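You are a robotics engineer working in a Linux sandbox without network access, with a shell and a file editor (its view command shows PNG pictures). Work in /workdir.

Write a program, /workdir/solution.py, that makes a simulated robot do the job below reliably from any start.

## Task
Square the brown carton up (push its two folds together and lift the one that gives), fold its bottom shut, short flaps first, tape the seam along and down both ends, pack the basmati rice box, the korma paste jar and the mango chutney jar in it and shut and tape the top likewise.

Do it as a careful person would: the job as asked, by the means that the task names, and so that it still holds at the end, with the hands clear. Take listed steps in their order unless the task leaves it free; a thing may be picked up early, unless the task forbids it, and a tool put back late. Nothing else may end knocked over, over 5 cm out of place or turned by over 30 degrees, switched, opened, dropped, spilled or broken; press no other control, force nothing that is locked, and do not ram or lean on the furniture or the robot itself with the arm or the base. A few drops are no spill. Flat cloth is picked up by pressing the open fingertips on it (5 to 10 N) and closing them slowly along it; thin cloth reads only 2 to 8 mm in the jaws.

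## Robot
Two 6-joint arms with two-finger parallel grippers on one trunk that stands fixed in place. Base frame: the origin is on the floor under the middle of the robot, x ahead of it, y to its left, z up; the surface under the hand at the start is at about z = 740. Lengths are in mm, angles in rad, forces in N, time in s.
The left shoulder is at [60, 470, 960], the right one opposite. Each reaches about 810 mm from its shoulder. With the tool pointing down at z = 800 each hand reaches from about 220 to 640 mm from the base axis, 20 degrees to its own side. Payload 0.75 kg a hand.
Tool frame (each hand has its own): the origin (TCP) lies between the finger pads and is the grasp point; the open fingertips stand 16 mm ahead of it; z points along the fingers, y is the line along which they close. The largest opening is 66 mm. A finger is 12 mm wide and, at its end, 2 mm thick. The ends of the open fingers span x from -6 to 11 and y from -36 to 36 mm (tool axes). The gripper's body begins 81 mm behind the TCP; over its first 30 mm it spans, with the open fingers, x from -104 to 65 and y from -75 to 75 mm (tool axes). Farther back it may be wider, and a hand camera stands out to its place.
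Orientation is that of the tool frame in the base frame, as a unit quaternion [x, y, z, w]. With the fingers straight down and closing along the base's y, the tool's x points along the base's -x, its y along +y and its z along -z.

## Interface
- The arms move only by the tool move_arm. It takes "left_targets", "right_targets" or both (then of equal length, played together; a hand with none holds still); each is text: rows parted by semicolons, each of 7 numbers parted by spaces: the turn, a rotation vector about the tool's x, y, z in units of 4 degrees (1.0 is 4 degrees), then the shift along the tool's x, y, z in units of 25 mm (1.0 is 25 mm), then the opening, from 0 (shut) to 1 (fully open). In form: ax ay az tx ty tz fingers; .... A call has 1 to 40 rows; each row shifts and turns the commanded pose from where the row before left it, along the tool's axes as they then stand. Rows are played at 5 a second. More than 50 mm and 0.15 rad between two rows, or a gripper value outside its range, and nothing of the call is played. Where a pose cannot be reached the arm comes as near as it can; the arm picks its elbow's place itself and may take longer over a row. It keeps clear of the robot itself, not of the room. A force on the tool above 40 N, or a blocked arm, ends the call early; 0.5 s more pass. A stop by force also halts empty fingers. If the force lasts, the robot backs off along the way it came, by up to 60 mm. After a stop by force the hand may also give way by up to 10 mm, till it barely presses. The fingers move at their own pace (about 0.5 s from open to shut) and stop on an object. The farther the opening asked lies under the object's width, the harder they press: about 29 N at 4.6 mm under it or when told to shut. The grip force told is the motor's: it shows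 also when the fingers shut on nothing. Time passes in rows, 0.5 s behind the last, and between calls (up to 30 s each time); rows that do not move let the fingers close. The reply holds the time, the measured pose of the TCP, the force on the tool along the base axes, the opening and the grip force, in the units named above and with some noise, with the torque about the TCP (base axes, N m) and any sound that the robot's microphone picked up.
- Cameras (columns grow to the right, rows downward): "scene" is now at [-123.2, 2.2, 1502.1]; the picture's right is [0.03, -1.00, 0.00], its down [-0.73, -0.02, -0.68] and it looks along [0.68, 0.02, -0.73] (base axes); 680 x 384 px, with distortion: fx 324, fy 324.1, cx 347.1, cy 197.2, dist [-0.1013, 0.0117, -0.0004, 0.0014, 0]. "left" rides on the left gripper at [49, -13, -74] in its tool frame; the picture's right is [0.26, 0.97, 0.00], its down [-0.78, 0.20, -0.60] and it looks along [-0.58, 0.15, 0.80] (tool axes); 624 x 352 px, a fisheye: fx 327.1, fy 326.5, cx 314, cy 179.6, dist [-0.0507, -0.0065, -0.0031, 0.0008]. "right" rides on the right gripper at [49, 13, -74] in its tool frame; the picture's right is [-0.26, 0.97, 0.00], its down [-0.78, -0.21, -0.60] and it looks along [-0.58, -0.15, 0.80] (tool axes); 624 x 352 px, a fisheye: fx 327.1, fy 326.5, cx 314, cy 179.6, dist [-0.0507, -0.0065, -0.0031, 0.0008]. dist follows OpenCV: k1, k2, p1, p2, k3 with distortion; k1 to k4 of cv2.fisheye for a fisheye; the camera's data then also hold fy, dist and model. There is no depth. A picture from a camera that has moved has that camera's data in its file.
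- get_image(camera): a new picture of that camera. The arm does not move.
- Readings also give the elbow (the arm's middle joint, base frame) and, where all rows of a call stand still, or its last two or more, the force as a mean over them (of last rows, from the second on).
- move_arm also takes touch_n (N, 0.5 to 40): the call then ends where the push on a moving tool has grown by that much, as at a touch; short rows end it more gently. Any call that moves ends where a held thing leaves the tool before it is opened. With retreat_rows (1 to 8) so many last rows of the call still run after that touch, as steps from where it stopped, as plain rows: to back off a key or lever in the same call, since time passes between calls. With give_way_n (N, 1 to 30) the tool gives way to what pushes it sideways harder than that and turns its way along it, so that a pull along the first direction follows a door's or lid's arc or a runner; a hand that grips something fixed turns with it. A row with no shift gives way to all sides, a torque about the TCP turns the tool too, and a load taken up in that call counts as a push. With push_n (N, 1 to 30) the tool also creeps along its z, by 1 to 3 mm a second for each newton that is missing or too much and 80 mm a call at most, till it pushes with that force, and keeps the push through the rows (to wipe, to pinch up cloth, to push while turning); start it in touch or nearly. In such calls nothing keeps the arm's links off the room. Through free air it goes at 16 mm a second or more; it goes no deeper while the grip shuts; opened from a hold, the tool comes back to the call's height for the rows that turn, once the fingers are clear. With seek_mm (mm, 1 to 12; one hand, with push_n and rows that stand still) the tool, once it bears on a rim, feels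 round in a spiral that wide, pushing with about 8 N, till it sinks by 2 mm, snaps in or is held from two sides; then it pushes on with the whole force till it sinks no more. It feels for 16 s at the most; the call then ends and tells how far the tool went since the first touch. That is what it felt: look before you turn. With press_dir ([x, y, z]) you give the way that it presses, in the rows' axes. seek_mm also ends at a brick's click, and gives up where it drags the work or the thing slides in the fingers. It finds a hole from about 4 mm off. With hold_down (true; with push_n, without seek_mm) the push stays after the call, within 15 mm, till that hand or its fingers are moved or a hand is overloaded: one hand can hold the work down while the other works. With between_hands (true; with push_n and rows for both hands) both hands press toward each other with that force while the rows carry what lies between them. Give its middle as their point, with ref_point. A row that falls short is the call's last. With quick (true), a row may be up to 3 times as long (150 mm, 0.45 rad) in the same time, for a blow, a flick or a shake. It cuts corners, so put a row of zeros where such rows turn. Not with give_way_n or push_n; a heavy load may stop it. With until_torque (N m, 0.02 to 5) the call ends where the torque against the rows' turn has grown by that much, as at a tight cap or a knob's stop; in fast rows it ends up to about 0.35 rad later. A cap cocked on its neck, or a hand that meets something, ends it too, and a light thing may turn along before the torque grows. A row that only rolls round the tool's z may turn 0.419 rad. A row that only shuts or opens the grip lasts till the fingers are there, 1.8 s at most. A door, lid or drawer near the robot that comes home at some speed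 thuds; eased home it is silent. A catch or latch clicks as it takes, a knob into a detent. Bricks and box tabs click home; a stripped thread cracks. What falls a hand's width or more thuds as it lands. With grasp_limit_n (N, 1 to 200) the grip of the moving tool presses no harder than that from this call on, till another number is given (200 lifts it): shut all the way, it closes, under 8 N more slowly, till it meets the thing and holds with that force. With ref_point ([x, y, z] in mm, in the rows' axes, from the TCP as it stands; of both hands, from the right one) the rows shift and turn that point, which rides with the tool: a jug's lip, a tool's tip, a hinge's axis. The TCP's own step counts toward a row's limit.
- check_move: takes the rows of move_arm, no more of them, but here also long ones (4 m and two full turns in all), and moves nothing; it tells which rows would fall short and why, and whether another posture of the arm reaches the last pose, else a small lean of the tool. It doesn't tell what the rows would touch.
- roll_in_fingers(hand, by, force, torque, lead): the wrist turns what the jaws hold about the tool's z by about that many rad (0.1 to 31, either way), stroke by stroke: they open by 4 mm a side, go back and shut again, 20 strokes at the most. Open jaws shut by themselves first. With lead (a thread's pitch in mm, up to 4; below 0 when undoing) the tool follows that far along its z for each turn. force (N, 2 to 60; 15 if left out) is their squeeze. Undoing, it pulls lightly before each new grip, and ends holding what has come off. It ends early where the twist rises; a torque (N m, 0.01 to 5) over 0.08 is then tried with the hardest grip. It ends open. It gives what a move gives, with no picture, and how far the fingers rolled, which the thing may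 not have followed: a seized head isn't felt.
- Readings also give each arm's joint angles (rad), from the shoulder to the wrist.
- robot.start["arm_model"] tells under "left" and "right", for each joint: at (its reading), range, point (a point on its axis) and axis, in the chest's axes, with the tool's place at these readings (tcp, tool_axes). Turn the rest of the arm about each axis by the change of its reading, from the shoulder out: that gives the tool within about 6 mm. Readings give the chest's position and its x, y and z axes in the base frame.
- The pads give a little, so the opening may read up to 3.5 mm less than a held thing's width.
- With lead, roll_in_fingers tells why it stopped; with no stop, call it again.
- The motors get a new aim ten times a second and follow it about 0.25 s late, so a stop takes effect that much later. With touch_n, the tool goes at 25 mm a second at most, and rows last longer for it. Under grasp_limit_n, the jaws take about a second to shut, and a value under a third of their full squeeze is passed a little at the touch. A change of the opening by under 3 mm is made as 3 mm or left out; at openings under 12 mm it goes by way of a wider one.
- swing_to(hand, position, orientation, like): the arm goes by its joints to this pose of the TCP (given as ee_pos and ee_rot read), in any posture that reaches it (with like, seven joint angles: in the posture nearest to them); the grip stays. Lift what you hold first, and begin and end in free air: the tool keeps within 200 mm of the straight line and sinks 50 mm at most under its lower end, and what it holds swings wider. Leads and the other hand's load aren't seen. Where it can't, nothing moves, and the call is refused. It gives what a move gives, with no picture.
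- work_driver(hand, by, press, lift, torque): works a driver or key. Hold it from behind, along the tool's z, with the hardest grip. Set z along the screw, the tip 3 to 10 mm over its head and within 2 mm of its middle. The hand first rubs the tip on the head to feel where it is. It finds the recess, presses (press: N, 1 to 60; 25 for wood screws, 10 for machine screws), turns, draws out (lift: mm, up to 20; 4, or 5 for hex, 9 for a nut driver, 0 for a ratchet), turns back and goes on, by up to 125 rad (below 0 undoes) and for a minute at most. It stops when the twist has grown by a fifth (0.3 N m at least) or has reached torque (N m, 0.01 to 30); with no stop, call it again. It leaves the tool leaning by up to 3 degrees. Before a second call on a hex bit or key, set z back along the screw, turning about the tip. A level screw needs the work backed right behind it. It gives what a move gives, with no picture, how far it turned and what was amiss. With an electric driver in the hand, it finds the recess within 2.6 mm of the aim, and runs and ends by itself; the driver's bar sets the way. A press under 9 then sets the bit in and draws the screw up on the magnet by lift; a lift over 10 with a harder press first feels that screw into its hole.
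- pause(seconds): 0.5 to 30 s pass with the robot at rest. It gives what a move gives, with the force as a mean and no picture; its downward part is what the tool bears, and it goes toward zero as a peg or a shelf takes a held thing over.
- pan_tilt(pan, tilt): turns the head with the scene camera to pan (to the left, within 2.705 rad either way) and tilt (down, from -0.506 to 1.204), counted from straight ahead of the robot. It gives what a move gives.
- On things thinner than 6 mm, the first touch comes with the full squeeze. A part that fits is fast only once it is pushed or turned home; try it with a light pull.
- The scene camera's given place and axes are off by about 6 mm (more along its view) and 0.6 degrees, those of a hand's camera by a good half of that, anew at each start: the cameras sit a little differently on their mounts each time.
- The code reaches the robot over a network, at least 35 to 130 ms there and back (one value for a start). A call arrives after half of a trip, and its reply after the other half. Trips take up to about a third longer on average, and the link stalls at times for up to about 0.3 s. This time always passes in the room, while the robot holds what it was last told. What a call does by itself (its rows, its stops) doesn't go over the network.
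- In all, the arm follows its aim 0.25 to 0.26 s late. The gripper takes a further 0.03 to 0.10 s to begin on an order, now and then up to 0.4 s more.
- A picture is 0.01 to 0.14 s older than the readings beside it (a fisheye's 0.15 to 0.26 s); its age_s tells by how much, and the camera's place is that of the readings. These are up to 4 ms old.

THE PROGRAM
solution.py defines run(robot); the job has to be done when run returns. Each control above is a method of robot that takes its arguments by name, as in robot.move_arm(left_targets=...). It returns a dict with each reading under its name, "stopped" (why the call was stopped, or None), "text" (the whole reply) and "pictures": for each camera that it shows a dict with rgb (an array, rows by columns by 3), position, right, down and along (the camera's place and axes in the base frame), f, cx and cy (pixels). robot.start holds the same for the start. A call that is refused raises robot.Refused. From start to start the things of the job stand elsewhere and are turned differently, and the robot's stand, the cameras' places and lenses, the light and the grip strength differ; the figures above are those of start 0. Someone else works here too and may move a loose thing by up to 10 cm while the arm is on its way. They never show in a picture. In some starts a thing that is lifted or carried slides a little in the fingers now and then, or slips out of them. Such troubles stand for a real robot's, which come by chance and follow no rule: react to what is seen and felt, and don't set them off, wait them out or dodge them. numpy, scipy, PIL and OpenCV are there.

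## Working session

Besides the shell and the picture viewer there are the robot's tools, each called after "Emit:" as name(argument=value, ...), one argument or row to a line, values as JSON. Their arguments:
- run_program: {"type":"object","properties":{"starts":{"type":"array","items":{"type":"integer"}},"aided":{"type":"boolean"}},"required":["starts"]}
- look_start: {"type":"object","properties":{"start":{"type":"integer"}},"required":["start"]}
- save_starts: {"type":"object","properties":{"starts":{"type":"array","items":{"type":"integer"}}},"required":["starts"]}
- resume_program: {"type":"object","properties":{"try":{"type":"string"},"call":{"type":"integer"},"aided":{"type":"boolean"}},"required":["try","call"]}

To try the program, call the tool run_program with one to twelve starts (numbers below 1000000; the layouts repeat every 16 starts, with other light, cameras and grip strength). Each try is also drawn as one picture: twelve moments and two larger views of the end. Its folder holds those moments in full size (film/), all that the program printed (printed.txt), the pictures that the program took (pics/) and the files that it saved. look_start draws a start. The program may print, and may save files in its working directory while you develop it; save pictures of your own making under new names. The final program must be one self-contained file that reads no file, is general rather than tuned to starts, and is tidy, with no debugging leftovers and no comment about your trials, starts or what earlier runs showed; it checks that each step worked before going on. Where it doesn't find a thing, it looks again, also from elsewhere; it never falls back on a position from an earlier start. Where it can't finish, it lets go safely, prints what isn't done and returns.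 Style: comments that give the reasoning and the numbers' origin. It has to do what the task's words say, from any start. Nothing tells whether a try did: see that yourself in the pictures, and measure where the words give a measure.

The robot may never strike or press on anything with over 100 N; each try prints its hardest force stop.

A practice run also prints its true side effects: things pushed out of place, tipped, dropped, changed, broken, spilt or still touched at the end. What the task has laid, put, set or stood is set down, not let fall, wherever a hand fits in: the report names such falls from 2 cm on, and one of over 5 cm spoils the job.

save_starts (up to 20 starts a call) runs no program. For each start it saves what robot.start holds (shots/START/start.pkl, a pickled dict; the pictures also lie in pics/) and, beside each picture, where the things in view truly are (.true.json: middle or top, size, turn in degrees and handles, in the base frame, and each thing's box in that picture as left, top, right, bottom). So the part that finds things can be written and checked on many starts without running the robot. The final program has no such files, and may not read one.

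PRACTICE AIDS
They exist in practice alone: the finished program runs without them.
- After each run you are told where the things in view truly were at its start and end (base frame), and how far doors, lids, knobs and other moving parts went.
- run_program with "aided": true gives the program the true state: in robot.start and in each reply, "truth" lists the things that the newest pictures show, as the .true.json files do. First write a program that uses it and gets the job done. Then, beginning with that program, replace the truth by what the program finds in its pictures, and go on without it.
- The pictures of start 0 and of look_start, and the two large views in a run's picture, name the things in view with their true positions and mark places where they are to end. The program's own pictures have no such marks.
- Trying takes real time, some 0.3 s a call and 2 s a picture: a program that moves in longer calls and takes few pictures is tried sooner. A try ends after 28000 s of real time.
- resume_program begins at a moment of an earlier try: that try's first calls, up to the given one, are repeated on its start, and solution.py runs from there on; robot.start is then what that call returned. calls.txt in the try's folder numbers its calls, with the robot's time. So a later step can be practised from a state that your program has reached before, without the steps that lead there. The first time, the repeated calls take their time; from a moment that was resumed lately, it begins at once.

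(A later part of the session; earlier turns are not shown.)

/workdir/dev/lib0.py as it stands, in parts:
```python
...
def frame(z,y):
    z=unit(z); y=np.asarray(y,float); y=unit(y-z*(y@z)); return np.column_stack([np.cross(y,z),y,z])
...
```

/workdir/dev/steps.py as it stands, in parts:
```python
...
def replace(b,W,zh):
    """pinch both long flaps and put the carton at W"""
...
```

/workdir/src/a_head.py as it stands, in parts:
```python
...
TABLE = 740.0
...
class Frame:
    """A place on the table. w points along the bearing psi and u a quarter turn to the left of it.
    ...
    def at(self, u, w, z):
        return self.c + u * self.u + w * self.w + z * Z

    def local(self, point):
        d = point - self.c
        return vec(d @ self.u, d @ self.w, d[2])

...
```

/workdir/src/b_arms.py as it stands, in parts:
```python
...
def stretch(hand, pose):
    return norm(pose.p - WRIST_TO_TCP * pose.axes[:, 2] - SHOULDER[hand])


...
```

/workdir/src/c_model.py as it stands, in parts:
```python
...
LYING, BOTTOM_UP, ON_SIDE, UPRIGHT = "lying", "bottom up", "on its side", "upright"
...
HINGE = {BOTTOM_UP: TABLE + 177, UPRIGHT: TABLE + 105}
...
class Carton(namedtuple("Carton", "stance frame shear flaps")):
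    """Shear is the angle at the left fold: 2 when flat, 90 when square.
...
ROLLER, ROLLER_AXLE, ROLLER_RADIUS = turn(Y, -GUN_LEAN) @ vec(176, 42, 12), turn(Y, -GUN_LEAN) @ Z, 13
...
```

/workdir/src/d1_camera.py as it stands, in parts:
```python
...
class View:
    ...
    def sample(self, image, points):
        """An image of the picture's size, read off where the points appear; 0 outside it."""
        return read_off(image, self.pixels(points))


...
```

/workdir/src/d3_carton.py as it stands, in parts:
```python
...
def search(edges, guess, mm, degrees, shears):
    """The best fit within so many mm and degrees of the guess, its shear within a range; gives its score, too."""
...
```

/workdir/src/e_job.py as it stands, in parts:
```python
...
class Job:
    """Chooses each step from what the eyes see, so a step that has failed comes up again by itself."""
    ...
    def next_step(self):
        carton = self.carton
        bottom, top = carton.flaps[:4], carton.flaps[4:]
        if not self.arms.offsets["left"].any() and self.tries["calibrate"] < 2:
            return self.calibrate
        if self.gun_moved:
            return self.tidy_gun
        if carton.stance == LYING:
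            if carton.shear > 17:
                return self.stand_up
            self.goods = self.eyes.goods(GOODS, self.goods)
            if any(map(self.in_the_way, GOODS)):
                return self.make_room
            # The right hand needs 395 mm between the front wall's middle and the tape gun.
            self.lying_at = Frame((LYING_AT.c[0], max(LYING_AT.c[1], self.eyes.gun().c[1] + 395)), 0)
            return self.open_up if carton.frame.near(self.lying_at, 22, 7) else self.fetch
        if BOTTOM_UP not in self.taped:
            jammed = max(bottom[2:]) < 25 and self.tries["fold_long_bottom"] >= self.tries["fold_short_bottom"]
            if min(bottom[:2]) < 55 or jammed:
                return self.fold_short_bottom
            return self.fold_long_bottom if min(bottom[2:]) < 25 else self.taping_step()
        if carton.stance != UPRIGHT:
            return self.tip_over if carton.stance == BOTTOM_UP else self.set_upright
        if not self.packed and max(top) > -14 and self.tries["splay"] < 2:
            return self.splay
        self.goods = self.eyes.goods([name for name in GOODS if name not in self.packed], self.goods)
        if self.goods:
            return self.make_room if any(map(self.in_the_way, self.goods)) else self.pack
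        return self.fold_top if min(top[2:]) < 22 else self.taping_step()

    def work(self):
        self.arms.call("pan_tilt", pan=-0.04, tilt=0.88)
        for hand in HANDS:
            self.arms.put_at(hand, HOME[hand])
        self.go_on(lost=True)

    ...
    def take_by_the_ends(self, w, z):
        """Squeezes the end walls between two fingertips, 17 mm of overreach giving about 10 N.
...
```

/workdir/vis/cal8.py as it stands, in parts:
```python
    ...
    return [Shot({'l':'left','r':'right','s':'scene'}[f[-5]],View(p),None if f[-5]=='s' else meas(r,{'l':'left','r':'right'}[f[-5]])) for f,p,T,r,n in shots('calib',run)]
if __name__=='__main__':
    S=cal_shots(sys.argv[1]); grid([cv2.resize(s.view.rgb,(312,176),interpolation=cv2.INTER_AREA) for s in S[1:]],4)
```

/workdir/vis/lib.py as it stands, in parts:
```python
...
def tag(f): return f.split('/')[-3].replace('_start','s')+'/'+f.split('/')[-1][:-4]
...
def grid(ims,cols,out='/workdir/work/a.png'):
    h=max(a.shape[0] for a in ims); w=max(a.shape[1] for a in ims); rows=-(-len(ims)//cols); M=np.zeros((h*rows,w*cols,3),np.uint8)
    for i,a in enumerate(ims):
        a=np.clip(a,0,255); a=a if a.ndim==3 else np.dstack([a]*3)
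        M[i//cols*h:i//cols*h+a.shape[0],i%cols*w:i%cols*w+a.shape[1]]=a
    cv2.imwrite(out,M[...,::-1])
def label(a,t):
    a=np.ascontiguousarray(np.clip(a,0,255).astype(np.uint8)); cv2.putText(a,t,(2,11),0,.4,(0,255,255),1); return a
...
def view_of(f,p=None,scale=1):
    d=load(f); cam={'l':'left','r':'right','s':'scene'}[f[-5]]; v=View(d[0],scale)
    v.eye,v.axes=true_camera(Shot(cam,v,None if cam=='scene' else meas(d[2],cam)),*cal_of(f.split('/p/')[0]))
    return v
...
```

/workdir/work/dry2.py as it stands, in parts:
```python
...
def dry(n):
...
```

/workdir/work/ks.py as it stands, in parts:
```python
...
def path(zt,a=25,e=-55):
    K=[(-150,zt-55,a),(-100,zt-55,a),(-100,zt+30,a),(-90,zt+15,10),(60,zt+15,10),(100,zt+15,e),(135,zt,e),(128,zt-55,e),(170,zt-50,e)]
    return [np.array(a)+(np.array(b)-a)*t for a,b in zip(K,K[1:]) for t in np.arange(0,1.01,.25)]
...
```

```bash
cd /workdir && cat src/d1_camera.py; grep -n "^def " src/d2_things.py; sed -n '/^def room_in/,/^def /p' src/d2_things.py
```

```text
# ------------------------------------------------------------------------------------------------
# Pictures
# ------------------------------------------------------------------------------------------------

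class View:
    """A picture with its camera's geometry."""

    def __init__(self, picture, scale=1):
        self.rgb = cv2.resize(np.float32(picture["rgb"]), None, fx=scale, fy=scale, interpolation=cv2.INTER_AREA)
        self.eye = vec(*picture["position"])
        a, _, b = np.linalg.svd(np.column_stack([picture["right"], picture["down"], picture["along"]]))
        self.axes = a @ b
        self.focal = scale * vec(picture["f"], picture["fy"])
        self.middle = scale * (vec(picture["cx"], picture["cy"]) + 0.5) - 0.5
        self.dist, self.fisheye = vec(*picture["dist"]), picture["model"] == "fisheye"

    def pixels(self, points):
        x, y, z = np.moveaxis((points - self.eye) @ self.axes, -1, 0)
        k = self.dist
        if self.fisheye:
            r = np.hypot(x, y) + 1e-9
            t = np.arctan2(r, z)
            scale = t * np.polyval([*k[::-1], 1], t * t) / r
            return np.stack([x * scale, y * scale], -1) * self.focal + self.middle
        x, y = x / z, y / z
        r2 = x * x + y * y
        scale = 1 + r2 * (k[0] + r2 * (k[1] + r2 * k[4]))
        return np.stack([x * scale + 2 * k[2] * x * y + k[3] * (r2 + 2 * x * x),
                         y * scale + k[2] * (r2 + 2 * y * y) + 2 * k[3] * x * y], -1) * self.focal + self.middle

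    def rays(self, pixels):
        matrix = np.vstack([np.column_stack([np.diag(self.focal), self.middle]), Z])
        undistort = cv2.fisheye.undistortPoints if self.fisheye else cv2.undistortPoints
        flat = undistort(np.asarray(pixels, float).reshape(-1, 1, 2), matrix, self.dist).reshape(np.shape(pixels))
        return np.concatenate([flat, np.ones_like(flat[..., :1])], -1) @ self.axes.T

    def onto(self, points, origin, normal):
        """The points, moved along their lines of sight into a plane."""
        rays = points - self.eye
        return self.eye + rays * ((origin - self.eye) @ normal / (rays @ normal))[..., None]

    def sample(self, image, points):
        """An image of the picture's size, read off where the points appear; 0 outside it."""
        return read_off(image, self.pixels(points))


def read_off(image, pixels):
    flat = np.float32(pixels).reshape(-1, 2)
    rows = np.pad(flat, ((0, -len(flat) % 1024), (0, 0))).reshape(-1, 1024, 2)
    values = cv2.remap(np.float32(image), rows, None, cv2.INTER_LINEAR).reshape(-1, *image.shape[2:])
    return values[:len(flat)].reshape(*pixels.shape[:-1], *image.shape[2:])


def blurred(image, sigma):
    return cv2.GaussianBlur(np.float32(image), (0, 0), sigma)


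class Edges:
    """A picture's edges as a field of doubled angles, which tells an edge's direction but not its sign or strength."""

    def __init__(self, view):
        self.view = view
        red, green, blue = np.moveaxis(np.log(blurred(view.rgb, 0.7) + 10), -1, 0)
        # Card differs from pine more in hue than in brightness, so hue counts more.
        channels = np.dstack([(red + green + blue) / 3, 2 * (red - green), 1.5 * (green - blue)])
        dx, dy = (cv2.Sobel(channels, cv2.CV_32F, *order, scale=1 / 8) for order in ((1, 0), (0, 1)))
        field = np.dstack([(dx * dx - dy * dy).sum(-1), (2 * dx * dy).sum(-1)])
        field /= (dx * dx + dy * dy).sum(-1, keepdims=True) + 0.025 ** 2
        # The robot is dark and grey, and what it hides neither speaks for a fit nor against it.
        robot = ndimage.binary_opening((red - blue < 0.4) & (red < np.percentile(red, 80) - 0.6), np.ones((3, 3)))
        free = np.float32(~ndimage.binary_dilation(robot, iterations=2))[..., None]
        field = (field - blurred(field, 8)) * free
        self.fine, self.coarse = (np.dstack([blurred(field, sigma) * gain, free]) for sigma, gain in ((0.6, 1), (2, 1.8)))

    def support(self, points, tangents, field):
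        """For each point of an outline, how well the picture shows an edge there: about 0.5 if so, -0.12 if not."""
        pixels = self.view.pixels(points)
        x, y = np.moveaxis(self.view.pixels(points + tangents) - pixels, -1, 0)
        a, b, free = np.moveaxis(read_off(field, pixels), -1, 0)
        return (a * (y * y - x * x) - b * 2 * x * y) / (x * x + y * y + 1e-3) - 0.12 * free
13:def tints(view):
24:def coloured(tint, colour):
30:def lid_coloured(view, tint):
37:def arc(radius, z, start=0, end=360, count=24, middle=(0, 0)):
43:def patch(us, ws, zs):
47:def turned(points, places):
53:def placed(points, places):
57:def shows(view, image, points, places):
62:def lattice(middle, halves, counts):
67:def climb(score, options, halves, rounds=4):
76:def jar_in(view, name, last=None):
103:def rice_in(view):
127:def top_in(view, name, good):
151:def gun_in(view):
172:def handle_in(view, gun):
183:def roller_in(view, axes, roller):
202:def room_in(view, name, good):
def room_in(view, name, good):
    """A function that tells how far points on the table are from anything but bare pine and the given good."""
    step, (x0, y0) = 3, (120, -60)
    x, y = np.mgrid[x0:760:step, y0:640:step]
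    table = np.dstack([x, y, np.full(x.shape, TABLE)])
    tint = view.sample(tints(view), table)
    bright = view.sample(np.log(blurred(view.rgb[..., 1], 0.6) + 10), table)
    # Wooden things have the table's colour, but unlike its grain, their edges also run away from the robot.
    edgy = abs(cv2.Sobel(blurred(bright, 1), cv2.CV_32F, 1, 0, scale=1 / 8))
    # Where the light is too much for the camera, pine looks pale, too.
    pale = (tint.sum(-1) < -0.3) & (view.sample(view.rgb[..., 0], table) < 245)
    taken = (tint.sum(-1) > 0.33) | pale | (edgy > 0.055) | (bright < np.median(bright) - 1)
    # The red candles stand in a holder of pine, which reaches some 25 mm beyond them.
    taken |= ndimage.binary_dilation(coloured(tint, RED) > 0.5, iterations=8)
    own = np.vstack([arc(JAR_RADIUS + 9, z) + middle for middle in discs(name, level(good.p), good.yaw) for z in (TABLE, GOOD_TOP)])
    hidden = cv2.convexHull(np.int32((view.onto(own, TABLE * Z, Z)[:, 1::-1] - (y0, x0)) / step))
    taken = ndimage.binary_opening(cv2.fillConvexPoly(np.uint8(taken), hidden, 0), np.ones((2, 2)))
    # Knots in the wood are smaller than 400 square mm.
    labels, _ = ndimage.label(taken, np.ones((3, 3)))
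    room = step * ndimage.distance_transform_edt(~taken | (np.bincount(labels.ravel())[labels] * step ** 2 < 400))
    return lambda points: read_off(room, (points[:, 1::-1] - (y0, x0)) / step)
```

```bash
cd /workdir && cat > vis/edge1.py <<'E'
exec(open('/workdir/vis/lib.py').read())
ims=[]
for run in sorted(glob.glob('/workdir/runs/130_*')):
    f=[x for x in sorted(glob.glob(run+'/p/*s.pkl')) if int(os.path.basename(x)[:3])>25][0]
    v=view_of(f)
    x,y=np.mgrid[420:130:-2,560:-560:-2]
    a=v.sample(v.rgb,np.dstack([x,y,np.full(x.shape,TABLE)])).copy()
    for xx in (200,250,300): a[(420-xx)//2,::6]=(0,255,0)
    ims.append(label(a,tag(f)))
grid(ims,3)
E
python3 vis/edge1.py
```

```text
(no output)
```

View /workdir/work/a.png

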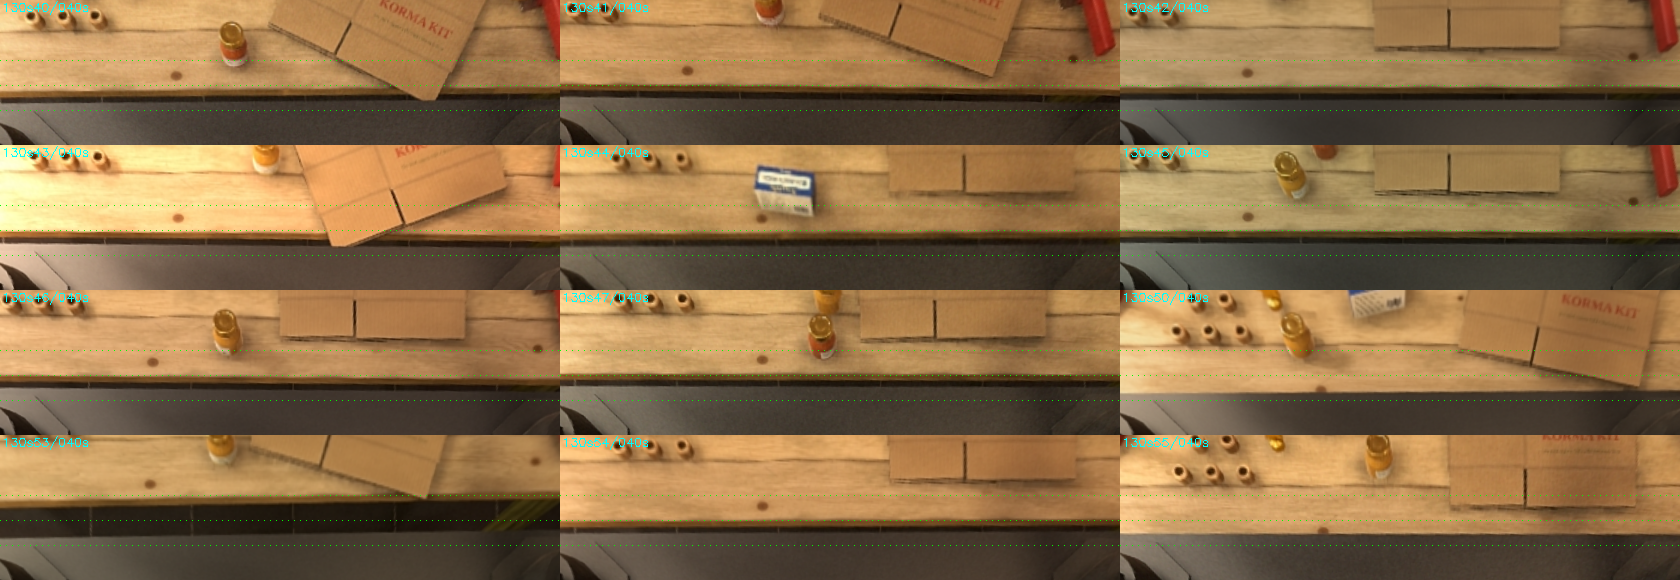

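```bash
cd /workdir && cat work/dry2.py; W=170 ./sl 53 9 17 130 | grep -v "score" | sed 's/btf=.*//; s/ftf=.*//; s/bbf=.*//; s/fbf=.*//' | grep -E "==| t[0-9]" | cut -c1-130 | head -70
```

```text
"""kinematic dry run of the final solution: no physics, the eyes see what is expected"""
import sys,pickle,glob,json,os,numpy as np,traceback
exec(''.join(open(f).read() for f in sorted(glob.glob('/workdir/src/*.py'))))
TNAME = {RICE: 'basmati rice box', KORMA: 'korma paste jar', MANGO: 'mango chutney jar'}
def dry(n):
    start=pickle.load(open(f'/workdir/shots/{n}/start.pkl','rb')); T={}
    for f in glob.glob(f'/workdir/shots/{n}/pics/*.true.json'):
        for t in json.load(open(f))['things']: T[t['name'].replace('brown carton ','')]=t
    class R: pass
    r=R(); r.start=start
    Arms.call=lambda s,c,**k:dict(stopped=None,text='')
    Arms.measured=lambda s,h:s.aim[h]._replace(grip=None) if hasattr(s,'aim') else HOME[h]
    Arms.set_down=lambda s,H:s.shift({h:Z*(z-4-s.aim[h].p[2]) for h,z in H.items()})
    Job.roller_on_end=lambda s,f,end,push:(*s.roller_at(f)[1:],max(0,min(25,end*s.roller_at(f)[0]-85))); Arms.heard=lambda s,x:True; Job.tape_along_top=lambda s,f,top,*st:[s.roll(f,*(vec(u,0,top+13)-s.roller_at(f))) for u in st]
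    if os.environ.get('V') and not hasattr(Job,'r0'):
        Job.r0=Job.roll; Job.roll=lambda s,f,*a,**k:(s.r0(f,*a,**k),print(s.roller_at(f).round(),s.arms.aim['right'].p.round(),round(stretch('right',s.arms.aim['right'])),joints_for('right',s.arms.aim['right']).round()))
    Arms.width=lambda s,h:45 if h=='left' else 22
    job=Job(r); e=job.eyes; t=T['inside']; flat=Carton(LYING,Frame(vec(*t['top'])+45*heading(t['yaw']+90),t['yaw']+90),2,(0,)*8)
    job.carton=job.expected=flat; e.calibrate=lambda:0
    e.carton=lambda x,b,l:x; e.carton_by_hands=lambda g,mm=0:g; e.good_under_hand=lambda n,g:g; e.roller=lambda g,*a:g; e.gun_under_hand=lambda g:g; e.tape_on=lambda c:(c.flaps==SHUT[c.stance],50,50); e.carton_under_hand=lambda h,c:c.frame
    e.gun=lambda:Frame(flat.frame.c+vec(5,-410,0),10); g0={k:Good(level(T[v]['centre']),T[v]['yaw']) for k,v in TNAME.items()}; e.goods=lambda names:{k:g0[k] for k in names}
    def room(name,good):
        D=[d for k,g in g0.items() if k!=name for d in discs(k,g.p,g.yaw)]
        return lambda P:np.min([np.linalg.norm(P-c,axis=1)-27 for c in D],0)
    e.room=room; pk=job.parking; out=[]
    def parking(nm,room):
        r=g0[nm]=pk(nm,room); return r
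    job.parking=parking; cnt=job.count
    def count(name): out.append(name[:7]); cnt(name)
    job.count=count
    def back(): print(n,' < '.join(f'{f.name}:{f.lineno}' for f in traceback.extract_tb(sys.exc_info()[2])[::-1])); raise GiveUp
    job.stand_back=back
    try: job.work()
    except GiveUp as x: print('giveup',x)
    print(n,*out)
for n in (map(int,sys.argv[1:]) if sys.argv[1:] else range(16)): dry(n)
== 9 stand_up @168 t=298 real 360
 [174] r [303 -164 854] e[-1 -3 -11] F[3 4 -6] w32.6 | (420,-58) -4 t2 lw=35
 [175] r [314 -165 879] e[0 -4 -12] F[2 4 -6] w19.7 | (424,-59) -3 t8 lw=37
 [176] r [325 -165 903] e[-1 -3 -12] F[2 6 -6] w9.5 | (426,-60) -3 t15 lw=37
 [177] r [334 -164 918] e[-3 -2 -13] F[1 3 -6] w2.4 | (423,-54) -3 t21 
 [178] r [397 -110 1021] e[-1 -1 -8] F[-11 -11 -6] w2.4 | (343,-60) -1 t3 
 [179] r [398 -109 1002] e[0 0 -7] F[3 3 4] w2.4 | (344,-59) -0 t3 
 [180] r [399 -109 999] e[1 0 -5] F[7 8 8] w2.4 | (344,-59) -0 t2 
 [181] r [399 -106 998] e[0 3 -2] F[10 10 12] w2.4 | (344,-57) 0 t1 lw=40
== 10 fold_short_bottom @184 t=328 real 385
 [191] l [345 57 970] e[-7 -3 -11] F[6 -13 9] w3.1 | r [355 -165 976] e[3 -5 -5] F[-4 -5 2] w3.1 | (347,-57) 2 t1 
 [196] r [407 -75 968] e[14 -14 -1] F[6 -4 7] w47.3 | (331,-55) 59 t1 lbf=4 lw=86 rbf=43
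 [203] l [274 9 882] e[28 0 0] F[20 -28 5] | r [404 -80 883] e[-39 36 0] F[-20 1 6] | (334,-44) 51 t1 
== 11 fold_long_bottom @208 t=420 real 476
== 12 tape @217 t=443 real 495
 [226] l [271 -15 937] e[-1 -4 11] F[-1 -3 16] w64.9 | (327,-53) 57 t1 
 [227] l [272 -15 937] e[0 -4 11] F[0 -1 14] w44.9 | (325,-59) 57 t2 
 [229] r [470 -535 966] e[-2 1 -2] F[0 -1 3] w59.8 | (325,-59) 57 t2 
 [230] r [471 -535 827] e[-1 0 -1] F[2 0 4] w59.8 | (325,-59) 57 t2 
 [232] r [467 -537 811] e[0 0 -2] F[2 0 4] w59.8 | (325,-59) 57 t2 
 [233] r [476 -530 764] e[-6 2 -4] F[-6 1 4] w59.8 | (325,-59) 57 t2 
 [234] r [476 -530 764] e[-5 1 -4] F[-5 1 5] w21.8 | (325,-59) 57 t2 
== 13 tidy_gun @282 t=590 real 680
== 14 note_tape @284 t=600 real 688
== 15 tip_over @289 t=600 real 688
 [294] l [195 -43 854] e[-21 3 -12] F[-8 19 3] | r [407 -180 854] e[14 -18 -12] F[17 -1 -2] | (326,-61) 60 t2 lw=87
 [295] l [241 14 931] e[-16 -3 -20] F[-4 -9 -3] | r [451 -123 943] e[19 -24 -8] F[-7 -10 -1] | (356,-38) 56 t8 lw=87
 [296] l [241 10 885] e[-17 -3 -6] F[-7 3 4] | r [453 -125 887] e[19 -23 -4] F[9 -3 5] | (359,-34) 57 t2 lw=87
== 16 set_upright @300 t=630 real 715
 [307] r [322 -92 1009] e[4 -2 -6] F[-6 -7 -5] w3.4 | (342,-80) 55 t23 
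 [308] r [385 11 908] e[2 -2 5] F[-5 -7 10] w2.4 | (347,-60) 58 t9 
== 17 splay @311 t=655 real 739
```

```bash
cd /workdir && python3 - <<'E'
s=open('work/dry2.py').read()
s=s.replace("e.calibrate=lambda:0","e.calibrate=lambda c:0").replace("e.goods=lambda names:","e.goods=lambda names,last:").replace("lambda s,H:s.shift","lambda s,H,**k:s.shift")
s=s.replace("for n in (map(int","if __name__=='__main__':\n  for n in (map(int")
open('work/dry2.py','w').write(s)
E
time python3 work/dry2.py 0 5
cat > work/dry3.py <<'E'
import sys
src=open('/workdir/work/dry2.py').read().replace("if __name__=='__main__':","if 0:")
src=src.replace("    try: job.work()\n","    return job\n    try: job.work()\n")
exec(src)
STEPS={'short':(BOTTOM_UP,'fold_short_bottom'),'long':(BOTTOM_UP,'fold_long_bottom'),'tapeB':(BOTTOM_UP,'tape'),'tip':(BOTTOM_UP,'tip_over'),'up':(ON_SIDE,'set_upright'),'splay':(UPRIGHT,'splay'),'top':(UPRIGHT,'fold_top'),'tapeT':(UPRIGHT,'tape'),'slide':(UPRIGHT,'take')}
def ok(step,x,y,psi):
    global WORK
    WORK=Frame((x,y),psi); job=dry(0); st,fn=STEPS[step]
    job.carton=job.expected=Carton(st,Frame(WORK.at(0,35,0),psi) if st==ON_SIDE else WORK,90,(0,)*8)
    try: job.take_by_the_ends(0,HINGE[st]-22) if fn=='take' else getattr(job,fn)()
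    except Setback as e: return False
    return True
if __name__=='__main__':
  for step in sys.argv[1].split(','):
    print(step)
    P=[int(a) for a in sys.argv[2].split(',')]
    print('    ',*[f'psi {p}: y=+10..-80'.ljust(15) for p in P])
    for x in (402,387,372,357,342,327):
        print(x,' ',*[' '.join('#' if ok(step,x,y,p) else '.' for y in range(8,-83,-15)).ljust(18) for p in P])
E
time python3 work/dry3.py tapeT,top,splay,slide,up 50,58,66
```

```text
0 calibra calibra make_ro make_ro make_ro fetch fetch open_up stand_u fold_sh fold_lo tape tidy_gu note_ta tip_ove set_upr splay pack pack pack fold_to tape tidy_gu note_ta
5 calibra calibra make_ro make_ro make_ro fetch fetch open_up stand_u fold_sh fold_lo tape tidy_gu note_ta tip_ove set_upr splay pack pack pack fold_to tape tidy_gu note_ta
tapeT
     psi 50: y=+10..-80 psi 58: y=+10..-80 psi 66: y=+10..-80
402   . . # # # # #      # # # # # # #      # # # # # # #     
387   . . # # # # #      # # # # # # #      # # # # # # #     
372   . . # # # # #      # # # # # # #      # # # # # # #     
357   . . . # # # #      # # # # # # #      # # # # # # #     
342   . . . # # # #      # # # # # # #      # # # # # # #     
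327   . . . # # # #      # # # # # # #      # # # # # # #     
top
     psi 50: y=+10..-80 psi 58: y=+10..-80 psi 66: y=+10..-80
402   # # # # # # #      # # # # # # #      # # # # # # #     
387   # # # # # # #      # # # # # # #      # # # # # # .     
372   # # # # # # #      # # # # # # #      # # # # # . .     
357   # # # # # # #      # # # # # # #      # # # . . . .     
342   # # # # # # #      # # # # # # #      # # . . . . .     
327   # # # # # # #      # # # # # # #      # . . . . . .     
splay
     psi 50: y=+10..-80 psi 58: y=+10..-80 psi 66: y=+10..-80
402   # # # # # # #      # # # # # # #      # # # # # # .     
387   # # # # # # #      # # # # # # #      # # # # # # #     
372   # # # # # # #      # # # # # # #      # # # # # # #     
357   # # # # # # #      # # # # # # #      # # # # # # #     
342   # # # # # # #      # # # # # # #      # # # # # # #     
327   # # # # # # #      # # # # # # #      # # # # # # #     
slide
     psi 50: y=+10..-80 psi 58: y=+10..-80 psi 66: y=+10..-80
402   # # # # # # #      # # # # # # #      # # # # # # #     
387   # # # # # # #      # # # # # # #      # # # # # # #     
372   # # # # # # #      # # # # # # #      # # # # # # #     
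357   # # # # # # #      # # # # # # #      # # # # # # #     
342   # # # # # # #      # # # # # # #      # # # # # # #     
327   # # # # # # #      # # # # # # #      # # # # # # #     
up
     psi 50: y=+10..-80 psi 58: y=+10..-80 psi 66: y=+10..-80
402   . . . . . . .      . . . . . . #      . . . . . # #     
387   . . . . . . #      . . . . . . #      . . . . . # #     
372   . . . . . . #      . . . . . # #      . . . . # # #     
357   . . . . . # #      . . . . . # #      . . . . # # #     
342   . . . . # # #      . . . . # # #      . . . # # # #     
327   . . . # # # #      . . . . # # #      . . . # # # #     
real	0m6.707s
user	0m6.678s
sys	0m0.089s

real	2m22.346s
user	2m20.533s
sys	0m0.313s
```

```bash
cd /workdir && cat > work/dry4.py <<'E'
import sys
src=open('/workdir/work/dry3.py').read().replace("if __name__=='__main__':\n  for step","if 0:\n  for step")
exec(src)
L=[]
_g=Job.gun_in_reach
def g(s,frame,pose):
    r=_g(s,frame,pose); ax=r.axes@ROLLER_AXLE; L.append((frame.local(r.p+r.axes@s.roller),np.degrees(np.arcsin(ax[2])),stretch('right',r))); return r
Job.gun_in_reach=g
def leans(x,y,p):
    L.clear()
    if not ok('tapeT',x,y,p): return '   --      '
    R=[(abs(l),s) for q,l,s in L if q[0]<-100 and q[0]>-150]; E=[(abs(l),s) for q,l,s in L if 100<q[0]<150 and q[2]<850]
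    f=lambda A:(f'{max(a for a,s in A):2.0f}d' if max(a for a,s in A)>.5 else f'{max(s for a,s in A):3.0f}')
    return f' {f(R)}/{f(E)}   '
for p in (52,58,64,70):
    print('psi',p,*[f'{y:10d} ' for y in range(-22,-83,-15)])
    for x in (387,372,357,342,327): print(x,'  ',*[leans(x,y,p) for y in range(-22,-83,-15)])
E
time python3 work/dry4.py
```

```text
psi 52        -22         -37         -52         -67         -82 
387     508/ 3d     506/582     504/568     502/553     501/538   
372     493/ 4d     491/585     489/571     487/556     486/541   
357     479/ 6d     476/588     474/574     472/559     471/545   
342     464/ 8d     462/592     459/577     458/563     457/548   
327     450/12d     447/ 2d     445/581     443/567     442/553   
psi 58        -22         -37         -52         -67         -82 
387     547/555     544/540     542/526     540/511     539/497   
372     533/558     530/544     527/529     525/515     524/500   
357     518/562     515/547     513/533     511/519     509/504   
342     504/566     501/551     498/537     496/523     494/509   
327     489/570     486/556     483/542     481/528     479/513   
psi 64        -22         -37         -52         -67         -82 
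387      6d/ 6d      5d/ 5d      4d/ 4d      3d/ 3d      3d/ 3d   
372      2d/ 2d      1d/ 1d     565/486     562/472     560/458   
357     556/519     553/505     550/491     548/476     545/462   
342     542/524     539/510     536/495     533/481     531/467   
327     528/529     524/515     521/501     518/487     516/473   
psi 70        -22         -37         -52         -67         -82 
387       --        17d/17d     16d/16d     16d/16d     15d/15d   
372     13d/13d     12d/12d     11d/11d     10d/10d      9d/ 9d   
357      8d/ 8d      7d/ 7d      6d/ 6d      5d/ 5d      4d/ 4d   
342      4d/ 4d      3d/ 3d      2d/ 2d     569/439     566/425   
327     565/486     561/472     557/458     554/445     551/431   
real	0m42.573s
user	0m42.263s
sys	0m0.124s
```

```bash
cd /workdir && cat tl; W=200 ./sl 55 21 21 130 | grep -v score | sed 's/btf=.*//; s/ftf=.*//' | cut -c1-150
```

```text
#!/bin/bash
# tl run_start [first last]: the taping, line by line
grep -v score runs/${1:-$(ls runs | tail -1)}/log.txt | sed 's/\[ \+/[/g; s/  \+/ /g' | awk '/^ \[[0-9]*\] r .*est/{if(l)print l; l=$0; next} /^ est/{if(l){sub(/\| est.*/,"",l); print l "|" $0}; l=""; next} /roller|>>|!!|tape_on|under|^==/{if(l)print l; l=""; print}' | grep -v 'est \[-[3-5][0-9][0-9]' | sed 's/ r \[[^]]*\]//; s/ guess \[[^]]*\]//' | sed -n "${2:-1},${3:-200}p" | cut -c1-${W:-150}
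== 21 tape @391 t=839 real 936
 [395] l [168 140 943] e[1 0 -2] F[2 -2 4] | r [362 -194 939] e[-4 -4 -6] F[-6 -4 0] | (322,-38) 60 
 [396] l [201 36 834] e[0 1 -3] F[0 -2 3] | r [447 -118 833] e[0 -3 -3] F[0 0 4] | (322,-38) 60 
 [397] carton_by_hands 0.4s: upright [323.4 -38.9] psi 60.5 sh 90 flaps [90 90 90 90 89 37 44 52] | err [-2.3 -0.2] 0.9 true sh 90 [90 90 90 90 87 88 
 [398] l [220 22 825] e[-14 7 -11] F[-9 17 5] | r [429 -118 818] e[16 -23 -18] F[19 3 -4] | (321,-39) 59 
 [399] l [232 10 825] e[-22 2 -11] F[-11 17 6] | r [444 -128 824] e[13 -20 -12] F[-2 -7 -1] | (335,-51) 60 
 [400] l [218 34 823] e[-1 4 -13] F[2 -10 -6] | r [462 -132 829] e[-5 -2 -8] F[-12 -6 2] | (335,-51) 60 
 [401] l [182 133 938] e[1 0 -7] F[1 -10 -1] | r [381 -203 931] e[-1 -2 -14] F[11 5 -1] | (335,-51) 60 
 [402] l [299 470 1052] e[117 337 107] F[0 0 -6] | 
 [403] r [302 -469 1056] e[-80 -269 111] F[8 0 2] | 
 [404] carton 0.7s: upright [337.4 -53.2] psi 60.2 sh 90 flaps [90 90 90 90 89 37 44 52]
 [405] gun 0.1s: [402.2 -615.4] 10 err [0.2 -0.4] 0
 [406] l [223 88 943] e[-2 1 -4] F[0 1 3] w66.1 | (335,-51) 60 
 [407] l [265 -8 927] e[-3 5 -9] F[-3 10 0] w66.1 | (335,-51) 60 
 [408] carton_by_hands 0.3s: upright [336.1 -52.6] psi 59.8 sh 90 flaps [90 90 90 90 89 37 44 52] | err [-2. -0.1] 0.2 true sh 90 [90 90 90 90 87 88 4
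 [409] carton_under_hand 0.2s: [-8.5 0.2]
 [410] l [277 -18 927] e[-2 4 -9] F[-2 9 -1] w66.1 | (335,-51) 60 
 [411] l [278 -26 863] e[0 -3 10] F[-2 -2 15] w65.1 | (335,-51) 60
 [412] l [280 -25 863] e[2 -2 9] F[1 -1 14] w45.1 | (335,-52) 60
 [413] carton_by_hands 0.1s: upright [336.9 -53.6] psi 60.2 sh 90 flaps [90 90 90 90 90 90 90 90] | err [-2.6 0.2] 0.7 true sh 90 [90 90 90 90 90 90 9
 [414] r [355 -639 966] e[-1 2 -2] F[-1 0 4] w59.8 | (335,-52) 60
 [415] r [356 -640 826] e[1 0 -2] F[0 0 4] w59.8 | (335,-52) 60
 [416] gun_under_hand 0.3s: [414.9 -615.7] 10 err [12.9 -0.7] -0
 [417] r [354 -643 812] e[1 1 -1] F[2 -1 4] w59.8 | (334,-53) 60
 [418] r [366 -638 765] e[-3 3 -3] F[-4 2 6] w59.8 | (334,-53) 60
 [419] r [366 -639 765] e[-3 2 -3] F[-3 1 6] w21.7 | (334,-53) 60
 [420] r [363 -638 951] e[-5 3 -17] F[2 -1 -10] w21.7 | est [-474 -414 86] true [-470 -406 97]
 [421] r [548 -261 996] e[-3 -2 -13] F[-14 0 -5] w21.7 | est [-171 -67 8] true [-167 -77 3]
 [422] r [576 -209 967] e[-5 -2 -16] F[-14 -3 -4] w21.7 | est [-170 -9 -20] true [-166 -19 -25]
 [423] roller 0.1s: [181.5 39.4 2.2] guess [176. 42. 12.] at [-169.6 -19.1 821.2] true [-165.9 -19.1 821.9]
 [424] r [582 -209 931] e[-3 -1 -13] F[1 0 0] w21.7 | est [-148 1 -35] true [-145 1 -35]
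 [425] r [551 -206 916] e[10 -24 -28] F[20 -1 -8] w22.0 | est [-122 -9 -53] true [-122 -7 -58] RIP
 [426] r [546 -206 918] e[13 -28 -27] F[20 -1 -9] w22.0 | est [-120 -10 -53] true [-124 -7 -62]
 >>[427] heard: snap, rip
 [427] r [544 -199 944] e[11 -24 -33] F[6 -3 -11] w22.4 | est [-115 -6 -27] true [-122 2 -39] RIP
 [428] r [545 -196 967] e[14 -24 -34] F[9 -2 -11] w22.8 | est [-114 -4 -4] true [-123 6 -17] RIP RIP
 [429] r [523 -166 1013] e[4 -6 -26] F[14 4 -4] w22.4 | est [-105 4 18] true [-113 13 10]
 [430] r [487 -127 1034] e[1 -1 -31] F[6 4 -8] w22.0 | est [-91 2 17] true [-91 15 14]
 [431] r [488 -127 1032] e[2 -1 -25] F[10 5 4] w21.7 | est [-90 9 16] true [-87 22 15]
 [432] roller 0.1s: [184.1 38.9 16.8] guess [181.5 39.4 2.2] at [-90. 23.8 860. ] true [-87.4 21.7 861.6]
 >>[433] heard: snap, rip
 [433] r [441 -121 1032] e[3 -2 8] F[9 4 2] w21.7 | est [-47 8 13] true [-44 7 15] RIP
 [434] r [384 -94 1033] e[3 -1 9] F[9 5 3] w21.7 | est [14 3 13] true [19 3 15] RIP RIP
 [435] l [277 -15 875] e[-1 7 -24] F[1 -1 -7] w44.1 | est [14 4 13] true [19 3 15]
 [436] l [326 27 886] e[-3 4 -8] F[-8 6 1] w66.1 | est [14 3 13] true [19 3 15]
 [437] l [332 19 862] e[3 -4 16] F[0 1 20] w66.1 | est [15 4 13] true [19 3 15]
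 [438] carton_by_hands 0.1s: upright [337.3 -53.5] psi 60.2 sh 90 flaps [90 90 90 90 90 90 90 90] | err [-2.9 0.6] 0.6 true sh 90 [90 90 90 90 90 90 9
 [439] roller 0.1s: [185.1 43.9 16. ] guess [184.1 38.9 16.8] at [19.8 3. 860. ] true [19.1 2.8 862. ]
 [440] r [348 -76 1032] e[2 -2 7] F[6 5 2] w21.7 | est [61 -1 13] true [61 -1 15] RIP
 [441] r [310 -54 1032] e[2 -1 8] F[6 6 3] w21.7 | est [104 -1 13] true [104 0 16] RIP RIP
 [442] r [307 -57 1039] e[-1 -4 -10] F[0 2 -10] w21.7 | est [101 -13 17] true [101 -14 20]
 [443] r [185 11 1060] e[-2 -5 2] F[0 -10 -7] w21.7 | est [114 -11 29] true [116 -10 35]
 [444] r [86 68 986] e[-1 -6 1] F[4 -11 -3] w21.7 | est [124 -7 27] true [129 -6 33]
 [445] r [73 83 956] e[-1 -5 2] F[4 -13 -2] w21.7 | est [143 1 -3] true [149 0 3]
 [446] roller 0.1s: [194.5 43.7 23.8] guess [185.1 43.9 16. ] at [134.5 8.1 840.7] true [149.3 0.2 850.1]
 [447] r [64 80 954] e[-2 -3 -2] F[-1 4 -5] w21.7 | est [140 1 -6] true [155 -7 3]
 [448] r [85 63 950] e[-10 -3 -6] F[-7 15 -7] w21.7 | est [111 -1 -8] true [126 -8 1]
 [449] r [91 58 954] e[-18 -1 -2] F[-7 12 -5] w21.7 | est [103 1 -2] true [117 -8 8]
 [450] r [112 51 952] e[-4 -4 -4] F[-4 14 -6] w21.7 | est [79 -1 -3] true [93 -8 7]
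 [451] r [115 51 936] e[-5 -2 17] F[-2 1 7] w22.0 | est [75 4 -15] true [84 -5 5] RIP
 [452] r [118 52 907] e[-4 2 26] F[-2 4 12] w25.2 | est [67 9 -33] true [69 1 8] RIP
 >>[453] right hand out of reach, approached as far as the arm can: row 3 (row 3: the arm would meet the robot's body; short by 4.0 mm and 0.0 rad)
 [453] r [119 50 901] e[-5 4 38] F[-1 4 11] w26.2 | est [64 8 -37] true [65 -2 7]
tape: an arm fell short of its way
!! [453] an arm fell short of its way :: play:290 < glide:304 < roll:1768 < roll_on_end:1796 < tape_down_left_end:1847 < tape:1890
 >>[455] heard: snap
 [455] r [135 17 1100] e[16 -33 -40] F[0 4 -10] w21.7 | est [45 -18 141] true [54 -33 151]
 >>[456] stopped in row 16 (right hand): the force on the tool passed its limit at 40 N (the readings are from after the stop); the commanded pose is 
 [456] r [330 -95 1002] e[-98 322 57] F[-1 3 -8] w22.0 | est [-72 -90 -30] true [-58 -106 -13]
 [457] l [335 23 1043] e[5 -1 3] F[1 -1 -5] w66.1 | (339,-49) 62
 [458] r [330 -92 1011] e[2 2 8] F[0 2 -5] w39.9 | (344,-37) 69
 [459] r [330 -93 1048] e[2 1 8] F[1 2 -5] w39.9 | (344,-37) 69
 [460] l [302 469 1057] e[-28 445 17] F[8 -1 4] w66.1 | 
 [461] r [302 -470 1056] e[-26 -376 16] F[8 2 1] w39.9 | 
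-- @461
 [462] carton 2.1s: upright [346.9 -38.6] psi 69.8 sh 90 flaps [90 90 90 90 90 93 56 88] | err [-2.5 -0.9] 0.9 true sh 90 [90 90 90 90 90 90 90 90] ti
```

```bash
cd /workdir && cat > work/rs.py <<'E'
import re,sys,glob,numpy as np
np.set_printoptions(precision=0,suppress=True)
V=lambda s:np.array(s.split(),float)
f3=lambda a:'('+','.join(f'{x:3.0f}' for x in a)+')'
for f in sorted(glob.glob(f'/workdir/runs/{sys.argv[1]}*/log.txt')):
    last=None; out=[]
    for l in open(f):
        m=re.search(r'est \[([^]]*)\] true \[([^]]*)\]',l)
        if m: last=V(m[1])-V(m[2])
        m=re.search(r'\[(\d+)\] roller .*?: \[([^]]*)\].* at \[([^]]*)\] true \[([^]]*)\]',l)
        if m: out.append((m[1]+' ' if not out else '')+f3(last)+'>'+f3(V(m[3])-V(m[4])))
        if l.startswith('!!') and out: out.append(l[3:45].strip())
        m=re.search(r'tape_on .*?: (.*)',l)
        if m and out: print(f.split('/')[-2][-2:],*out,re.sub(r'np.\w+','',m[1]).replace('(','').replace(')','')[:40]); out=[]
    if out: print(f.split('/')[-2][-2:],*out)
E
python3 work/rs.py 130
```

```text
40 271 (  6, -2,  7)>(  6,  3,  7) (  8,  6,  8)>(  2,  3, -2) ( -2,  3, -3)>( -1,  2, -3) ( -3,  2,  5)>( -4,  5,  4) 1.0, 68, 60
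40 470 (  5, -4,  8)>(  6,  4, -1) (  5,  8,  0)>(  3,  4, -1) (  1,  2, -2)>( -6,  3, -2) (  0,  2, 11)>(  2,  0, 12) 1.0, 68, 68
41 237 ( -1,  0,  9)>( -1, -4, -3) ( -1, -6, -1)>( -4, -1, -3) ( -9,  1, -5)>( -6, -0, -3) ( -8,  0,  3)>( -8,  1,  3) 1.0, 68, 60
41 438 ( -1, -2, 10)>( -1, -1, -8) ( -5, -5, -9)>( -3, -3, -2) ( -3, -1, -1)>( -4, -1, -1) ( -4,  2,  2)>( -9,  5,  0) 1.0, 68, 68
42 169 ( -2, -5,  9)>(  1,  3, -5) ( -2,  5, -5)>( -4,  2, -4) ( -7,  2, -4)>( -9,  1, -3) ( -9,  2, 10)>(  0, -2, 13) 1.0, 46, 62
42 371 ( -1, -6, 11)>( -1,  1, -1) ( -3,  5, -1)>( -5,  1, -2) ( -5,  1, -2)>(-10,  2, -2) ( -3, -1, 11)>( -3,  1, 10) 1.0, 68, 68
45 169 (  0, -2,  9)>( -1,  3, -4) (  1,  5, -2)>( -4,  3, -2) ( -9,  4, -6)>( -9,  2, -4) ( -8,  3,  7)>( -3,  2,  9) 1.0, 68, 60
45 372 (  0, 16,  8)>(  0, -2,  2) ( -2,-16,  3)>( -2,  1, -1) ( -2,  1, -2)>( -5,  1, -2) ( -5,  0,  3)>( -8,  4,  5) 0.8536585365853658, 68, 68
45 442 ( -4, -3,  8)>( -2,  2, -5) ( -4,  7, -5)>( -3,  1, -2) ( -4,  2, -3)>( -7,  2, -2) ( -5,  0,  4)>( -9,  4,  2) 1.0, 68, 68
46 211 ( -2, -5,  9)>( -2, -1, -5) ( -1,  2, -2)>( -2, -1, -3) ( -7, -1, -6)>( -6, -2, -5) ( -7,  1,  5)>( -9,  3,  4) 1.0, 64, 60
46 405 ( -1, -3,  8)>( -1, -0, -2) ( -4,  4, -1)>( -3, -1, -2) ( -3, -1, -1)>( -5, -2, -2) ( -4,  0,  5)>( -4,  3,  5) [442] stopped in row 36 (right hand): the 1.0, 68, 68
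47 220 ( -8,  9, 12)>( -8,  3,  5) ( -6, -1, 11)>( -9,  5, -3) (-10,  4, -4)>(-11,  4, -4) ( -9,  2,  6)>(-10,  4,  6) 1.0, 68, 60
47 423 ( -6, 18,  8)>( -6,  2,  9) (  6, -7, 12)>( -4,  4,  5) (-13, -3,  3)>( -9,  3, -1) (-11,  3,  5)>( -8,  6,  6) 0.5609756097560976, 68, 0
47 497 ( -3, 21,  7)>( -3,  1,  2) ( -2,-12,  3)>( -6,  4, -1) ( -7,  4, -2)>(-10,  5, -2) ( -3,  3,  6)>(-10,  7,  4) 0.8536585365853658, 68, 68
47 568 ( -3, 20,  6)>( -4,  1, 10) ( 11,-12, 15)>( 24,-17, 32) [578] the roller sinks between the flaps : 0.8780487804878049, 68, 68
47 621 ( -4, 24,  7)>( -4,  3,  2) ( -5,-11,  3)>( -6,  4, -0) ( -7,  3, -1)>(-10,  4, -1) (-10,  3,  5)>( -9,  7,  5) 0.8780487804878049, 68, 68
47 694 ( -6, 20,  9)>( -6,  2,  8) (  0,-11, 10)>( -6,  3,  2) (-13,  0, -1)>(-14,  4, -2) (-11,  3,  8)>( -8,  4, 10) 0.8536585365853658, 68, 68
47 777 ( -9,  4, 14)>( -9,  5, -5) ( -9,  6, -4)>(-13,  3, -2) (-14,  6, -1)>( -9,  5, -1) ( -9,  4,  3)>(-10,  7,  2) 1.0, 68, 68
50 222 (  7,  3,  9)>(  8,  2, 10) ( 12,  5, 11)>(  5,  4,  3) ( -1,  3,  1)>( -0,  2, -4) (  3,  3,  3)>( -0,  6,  2) 0.6829268292682927, 66, 60
50 290 (  7,  5,  9)>(  6,  3, 12) [305] the tape does not stick to the right 0.7073170731707317, 66, 60
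50 358 (  7,  2,  8)>(  7,  1,  8) (  7,  4,  8)>(  1,  3, -4) ( -3,  2, -6)>( -7,  2, -4) (  0,  3,  9)>(  2,  2, 10) 1.0, 64, 60
53 238 (  1,  6, 11)>(  1, 13, -6) (  3, 10, -4)>( -8, 12, -7) (-14, 13,-11)>( -8,  9, -4) ( -6,  7,  7)>( -3,  6,  8) 1.0, 68, 60
54 188 ( -6, 20,  8)>( -6,  2,  7) ( -3, -2,  8)>( -8,  5, -3) ( -9,  4, -3)>( -8,  3, -2) ( -9,  4,  3)>( -5,  3,  4) [220] stopped in row 3 (right hand): the f 0.9512195121951219, 62, 0
54 274 ( -5, 17,  8)>( -5,  2, -2) ( -2, -3,  1)>( -7,  3, -2) (-12,  5, -5)>( -8,  2, -3) (-11,  3,  4)>( -6,  3,  5) 1.0, 66, 62
54 513 ( -1, 21,  7)>( -1,  1, 10) (  0, -6,  8)>( -7,  4, -1) ( -9,  2, -1)>( -9,  2, -1) ( -7,  0,  3)>(-10,  6,  2) 1.0, 68, 68
55 222 ( -4, 12,  5)>( -4, -0, -3) ( -2, -5,  0)>( -4,  0, -2) (-10,  4, -5)>( -8,  2, -4) ( -7,  0,  1)>( -6,  2,  1) 1.0, 66, 60
55 423 ( -4, 10,  5)>( -4,  0, -1) ( -3,-13,  1)>( -3,  2, -2) ( -4,  1, -2)>(  1,  0, -2) ( -6,  1, -6)>(-15,  8, -9) [453] an arm fell short of its way :: play [471] the tape gun is nowhere to be seen : [486] the tape gun is nowhere to be seen : END [501] GiveUp('patience') :: count:2116
```

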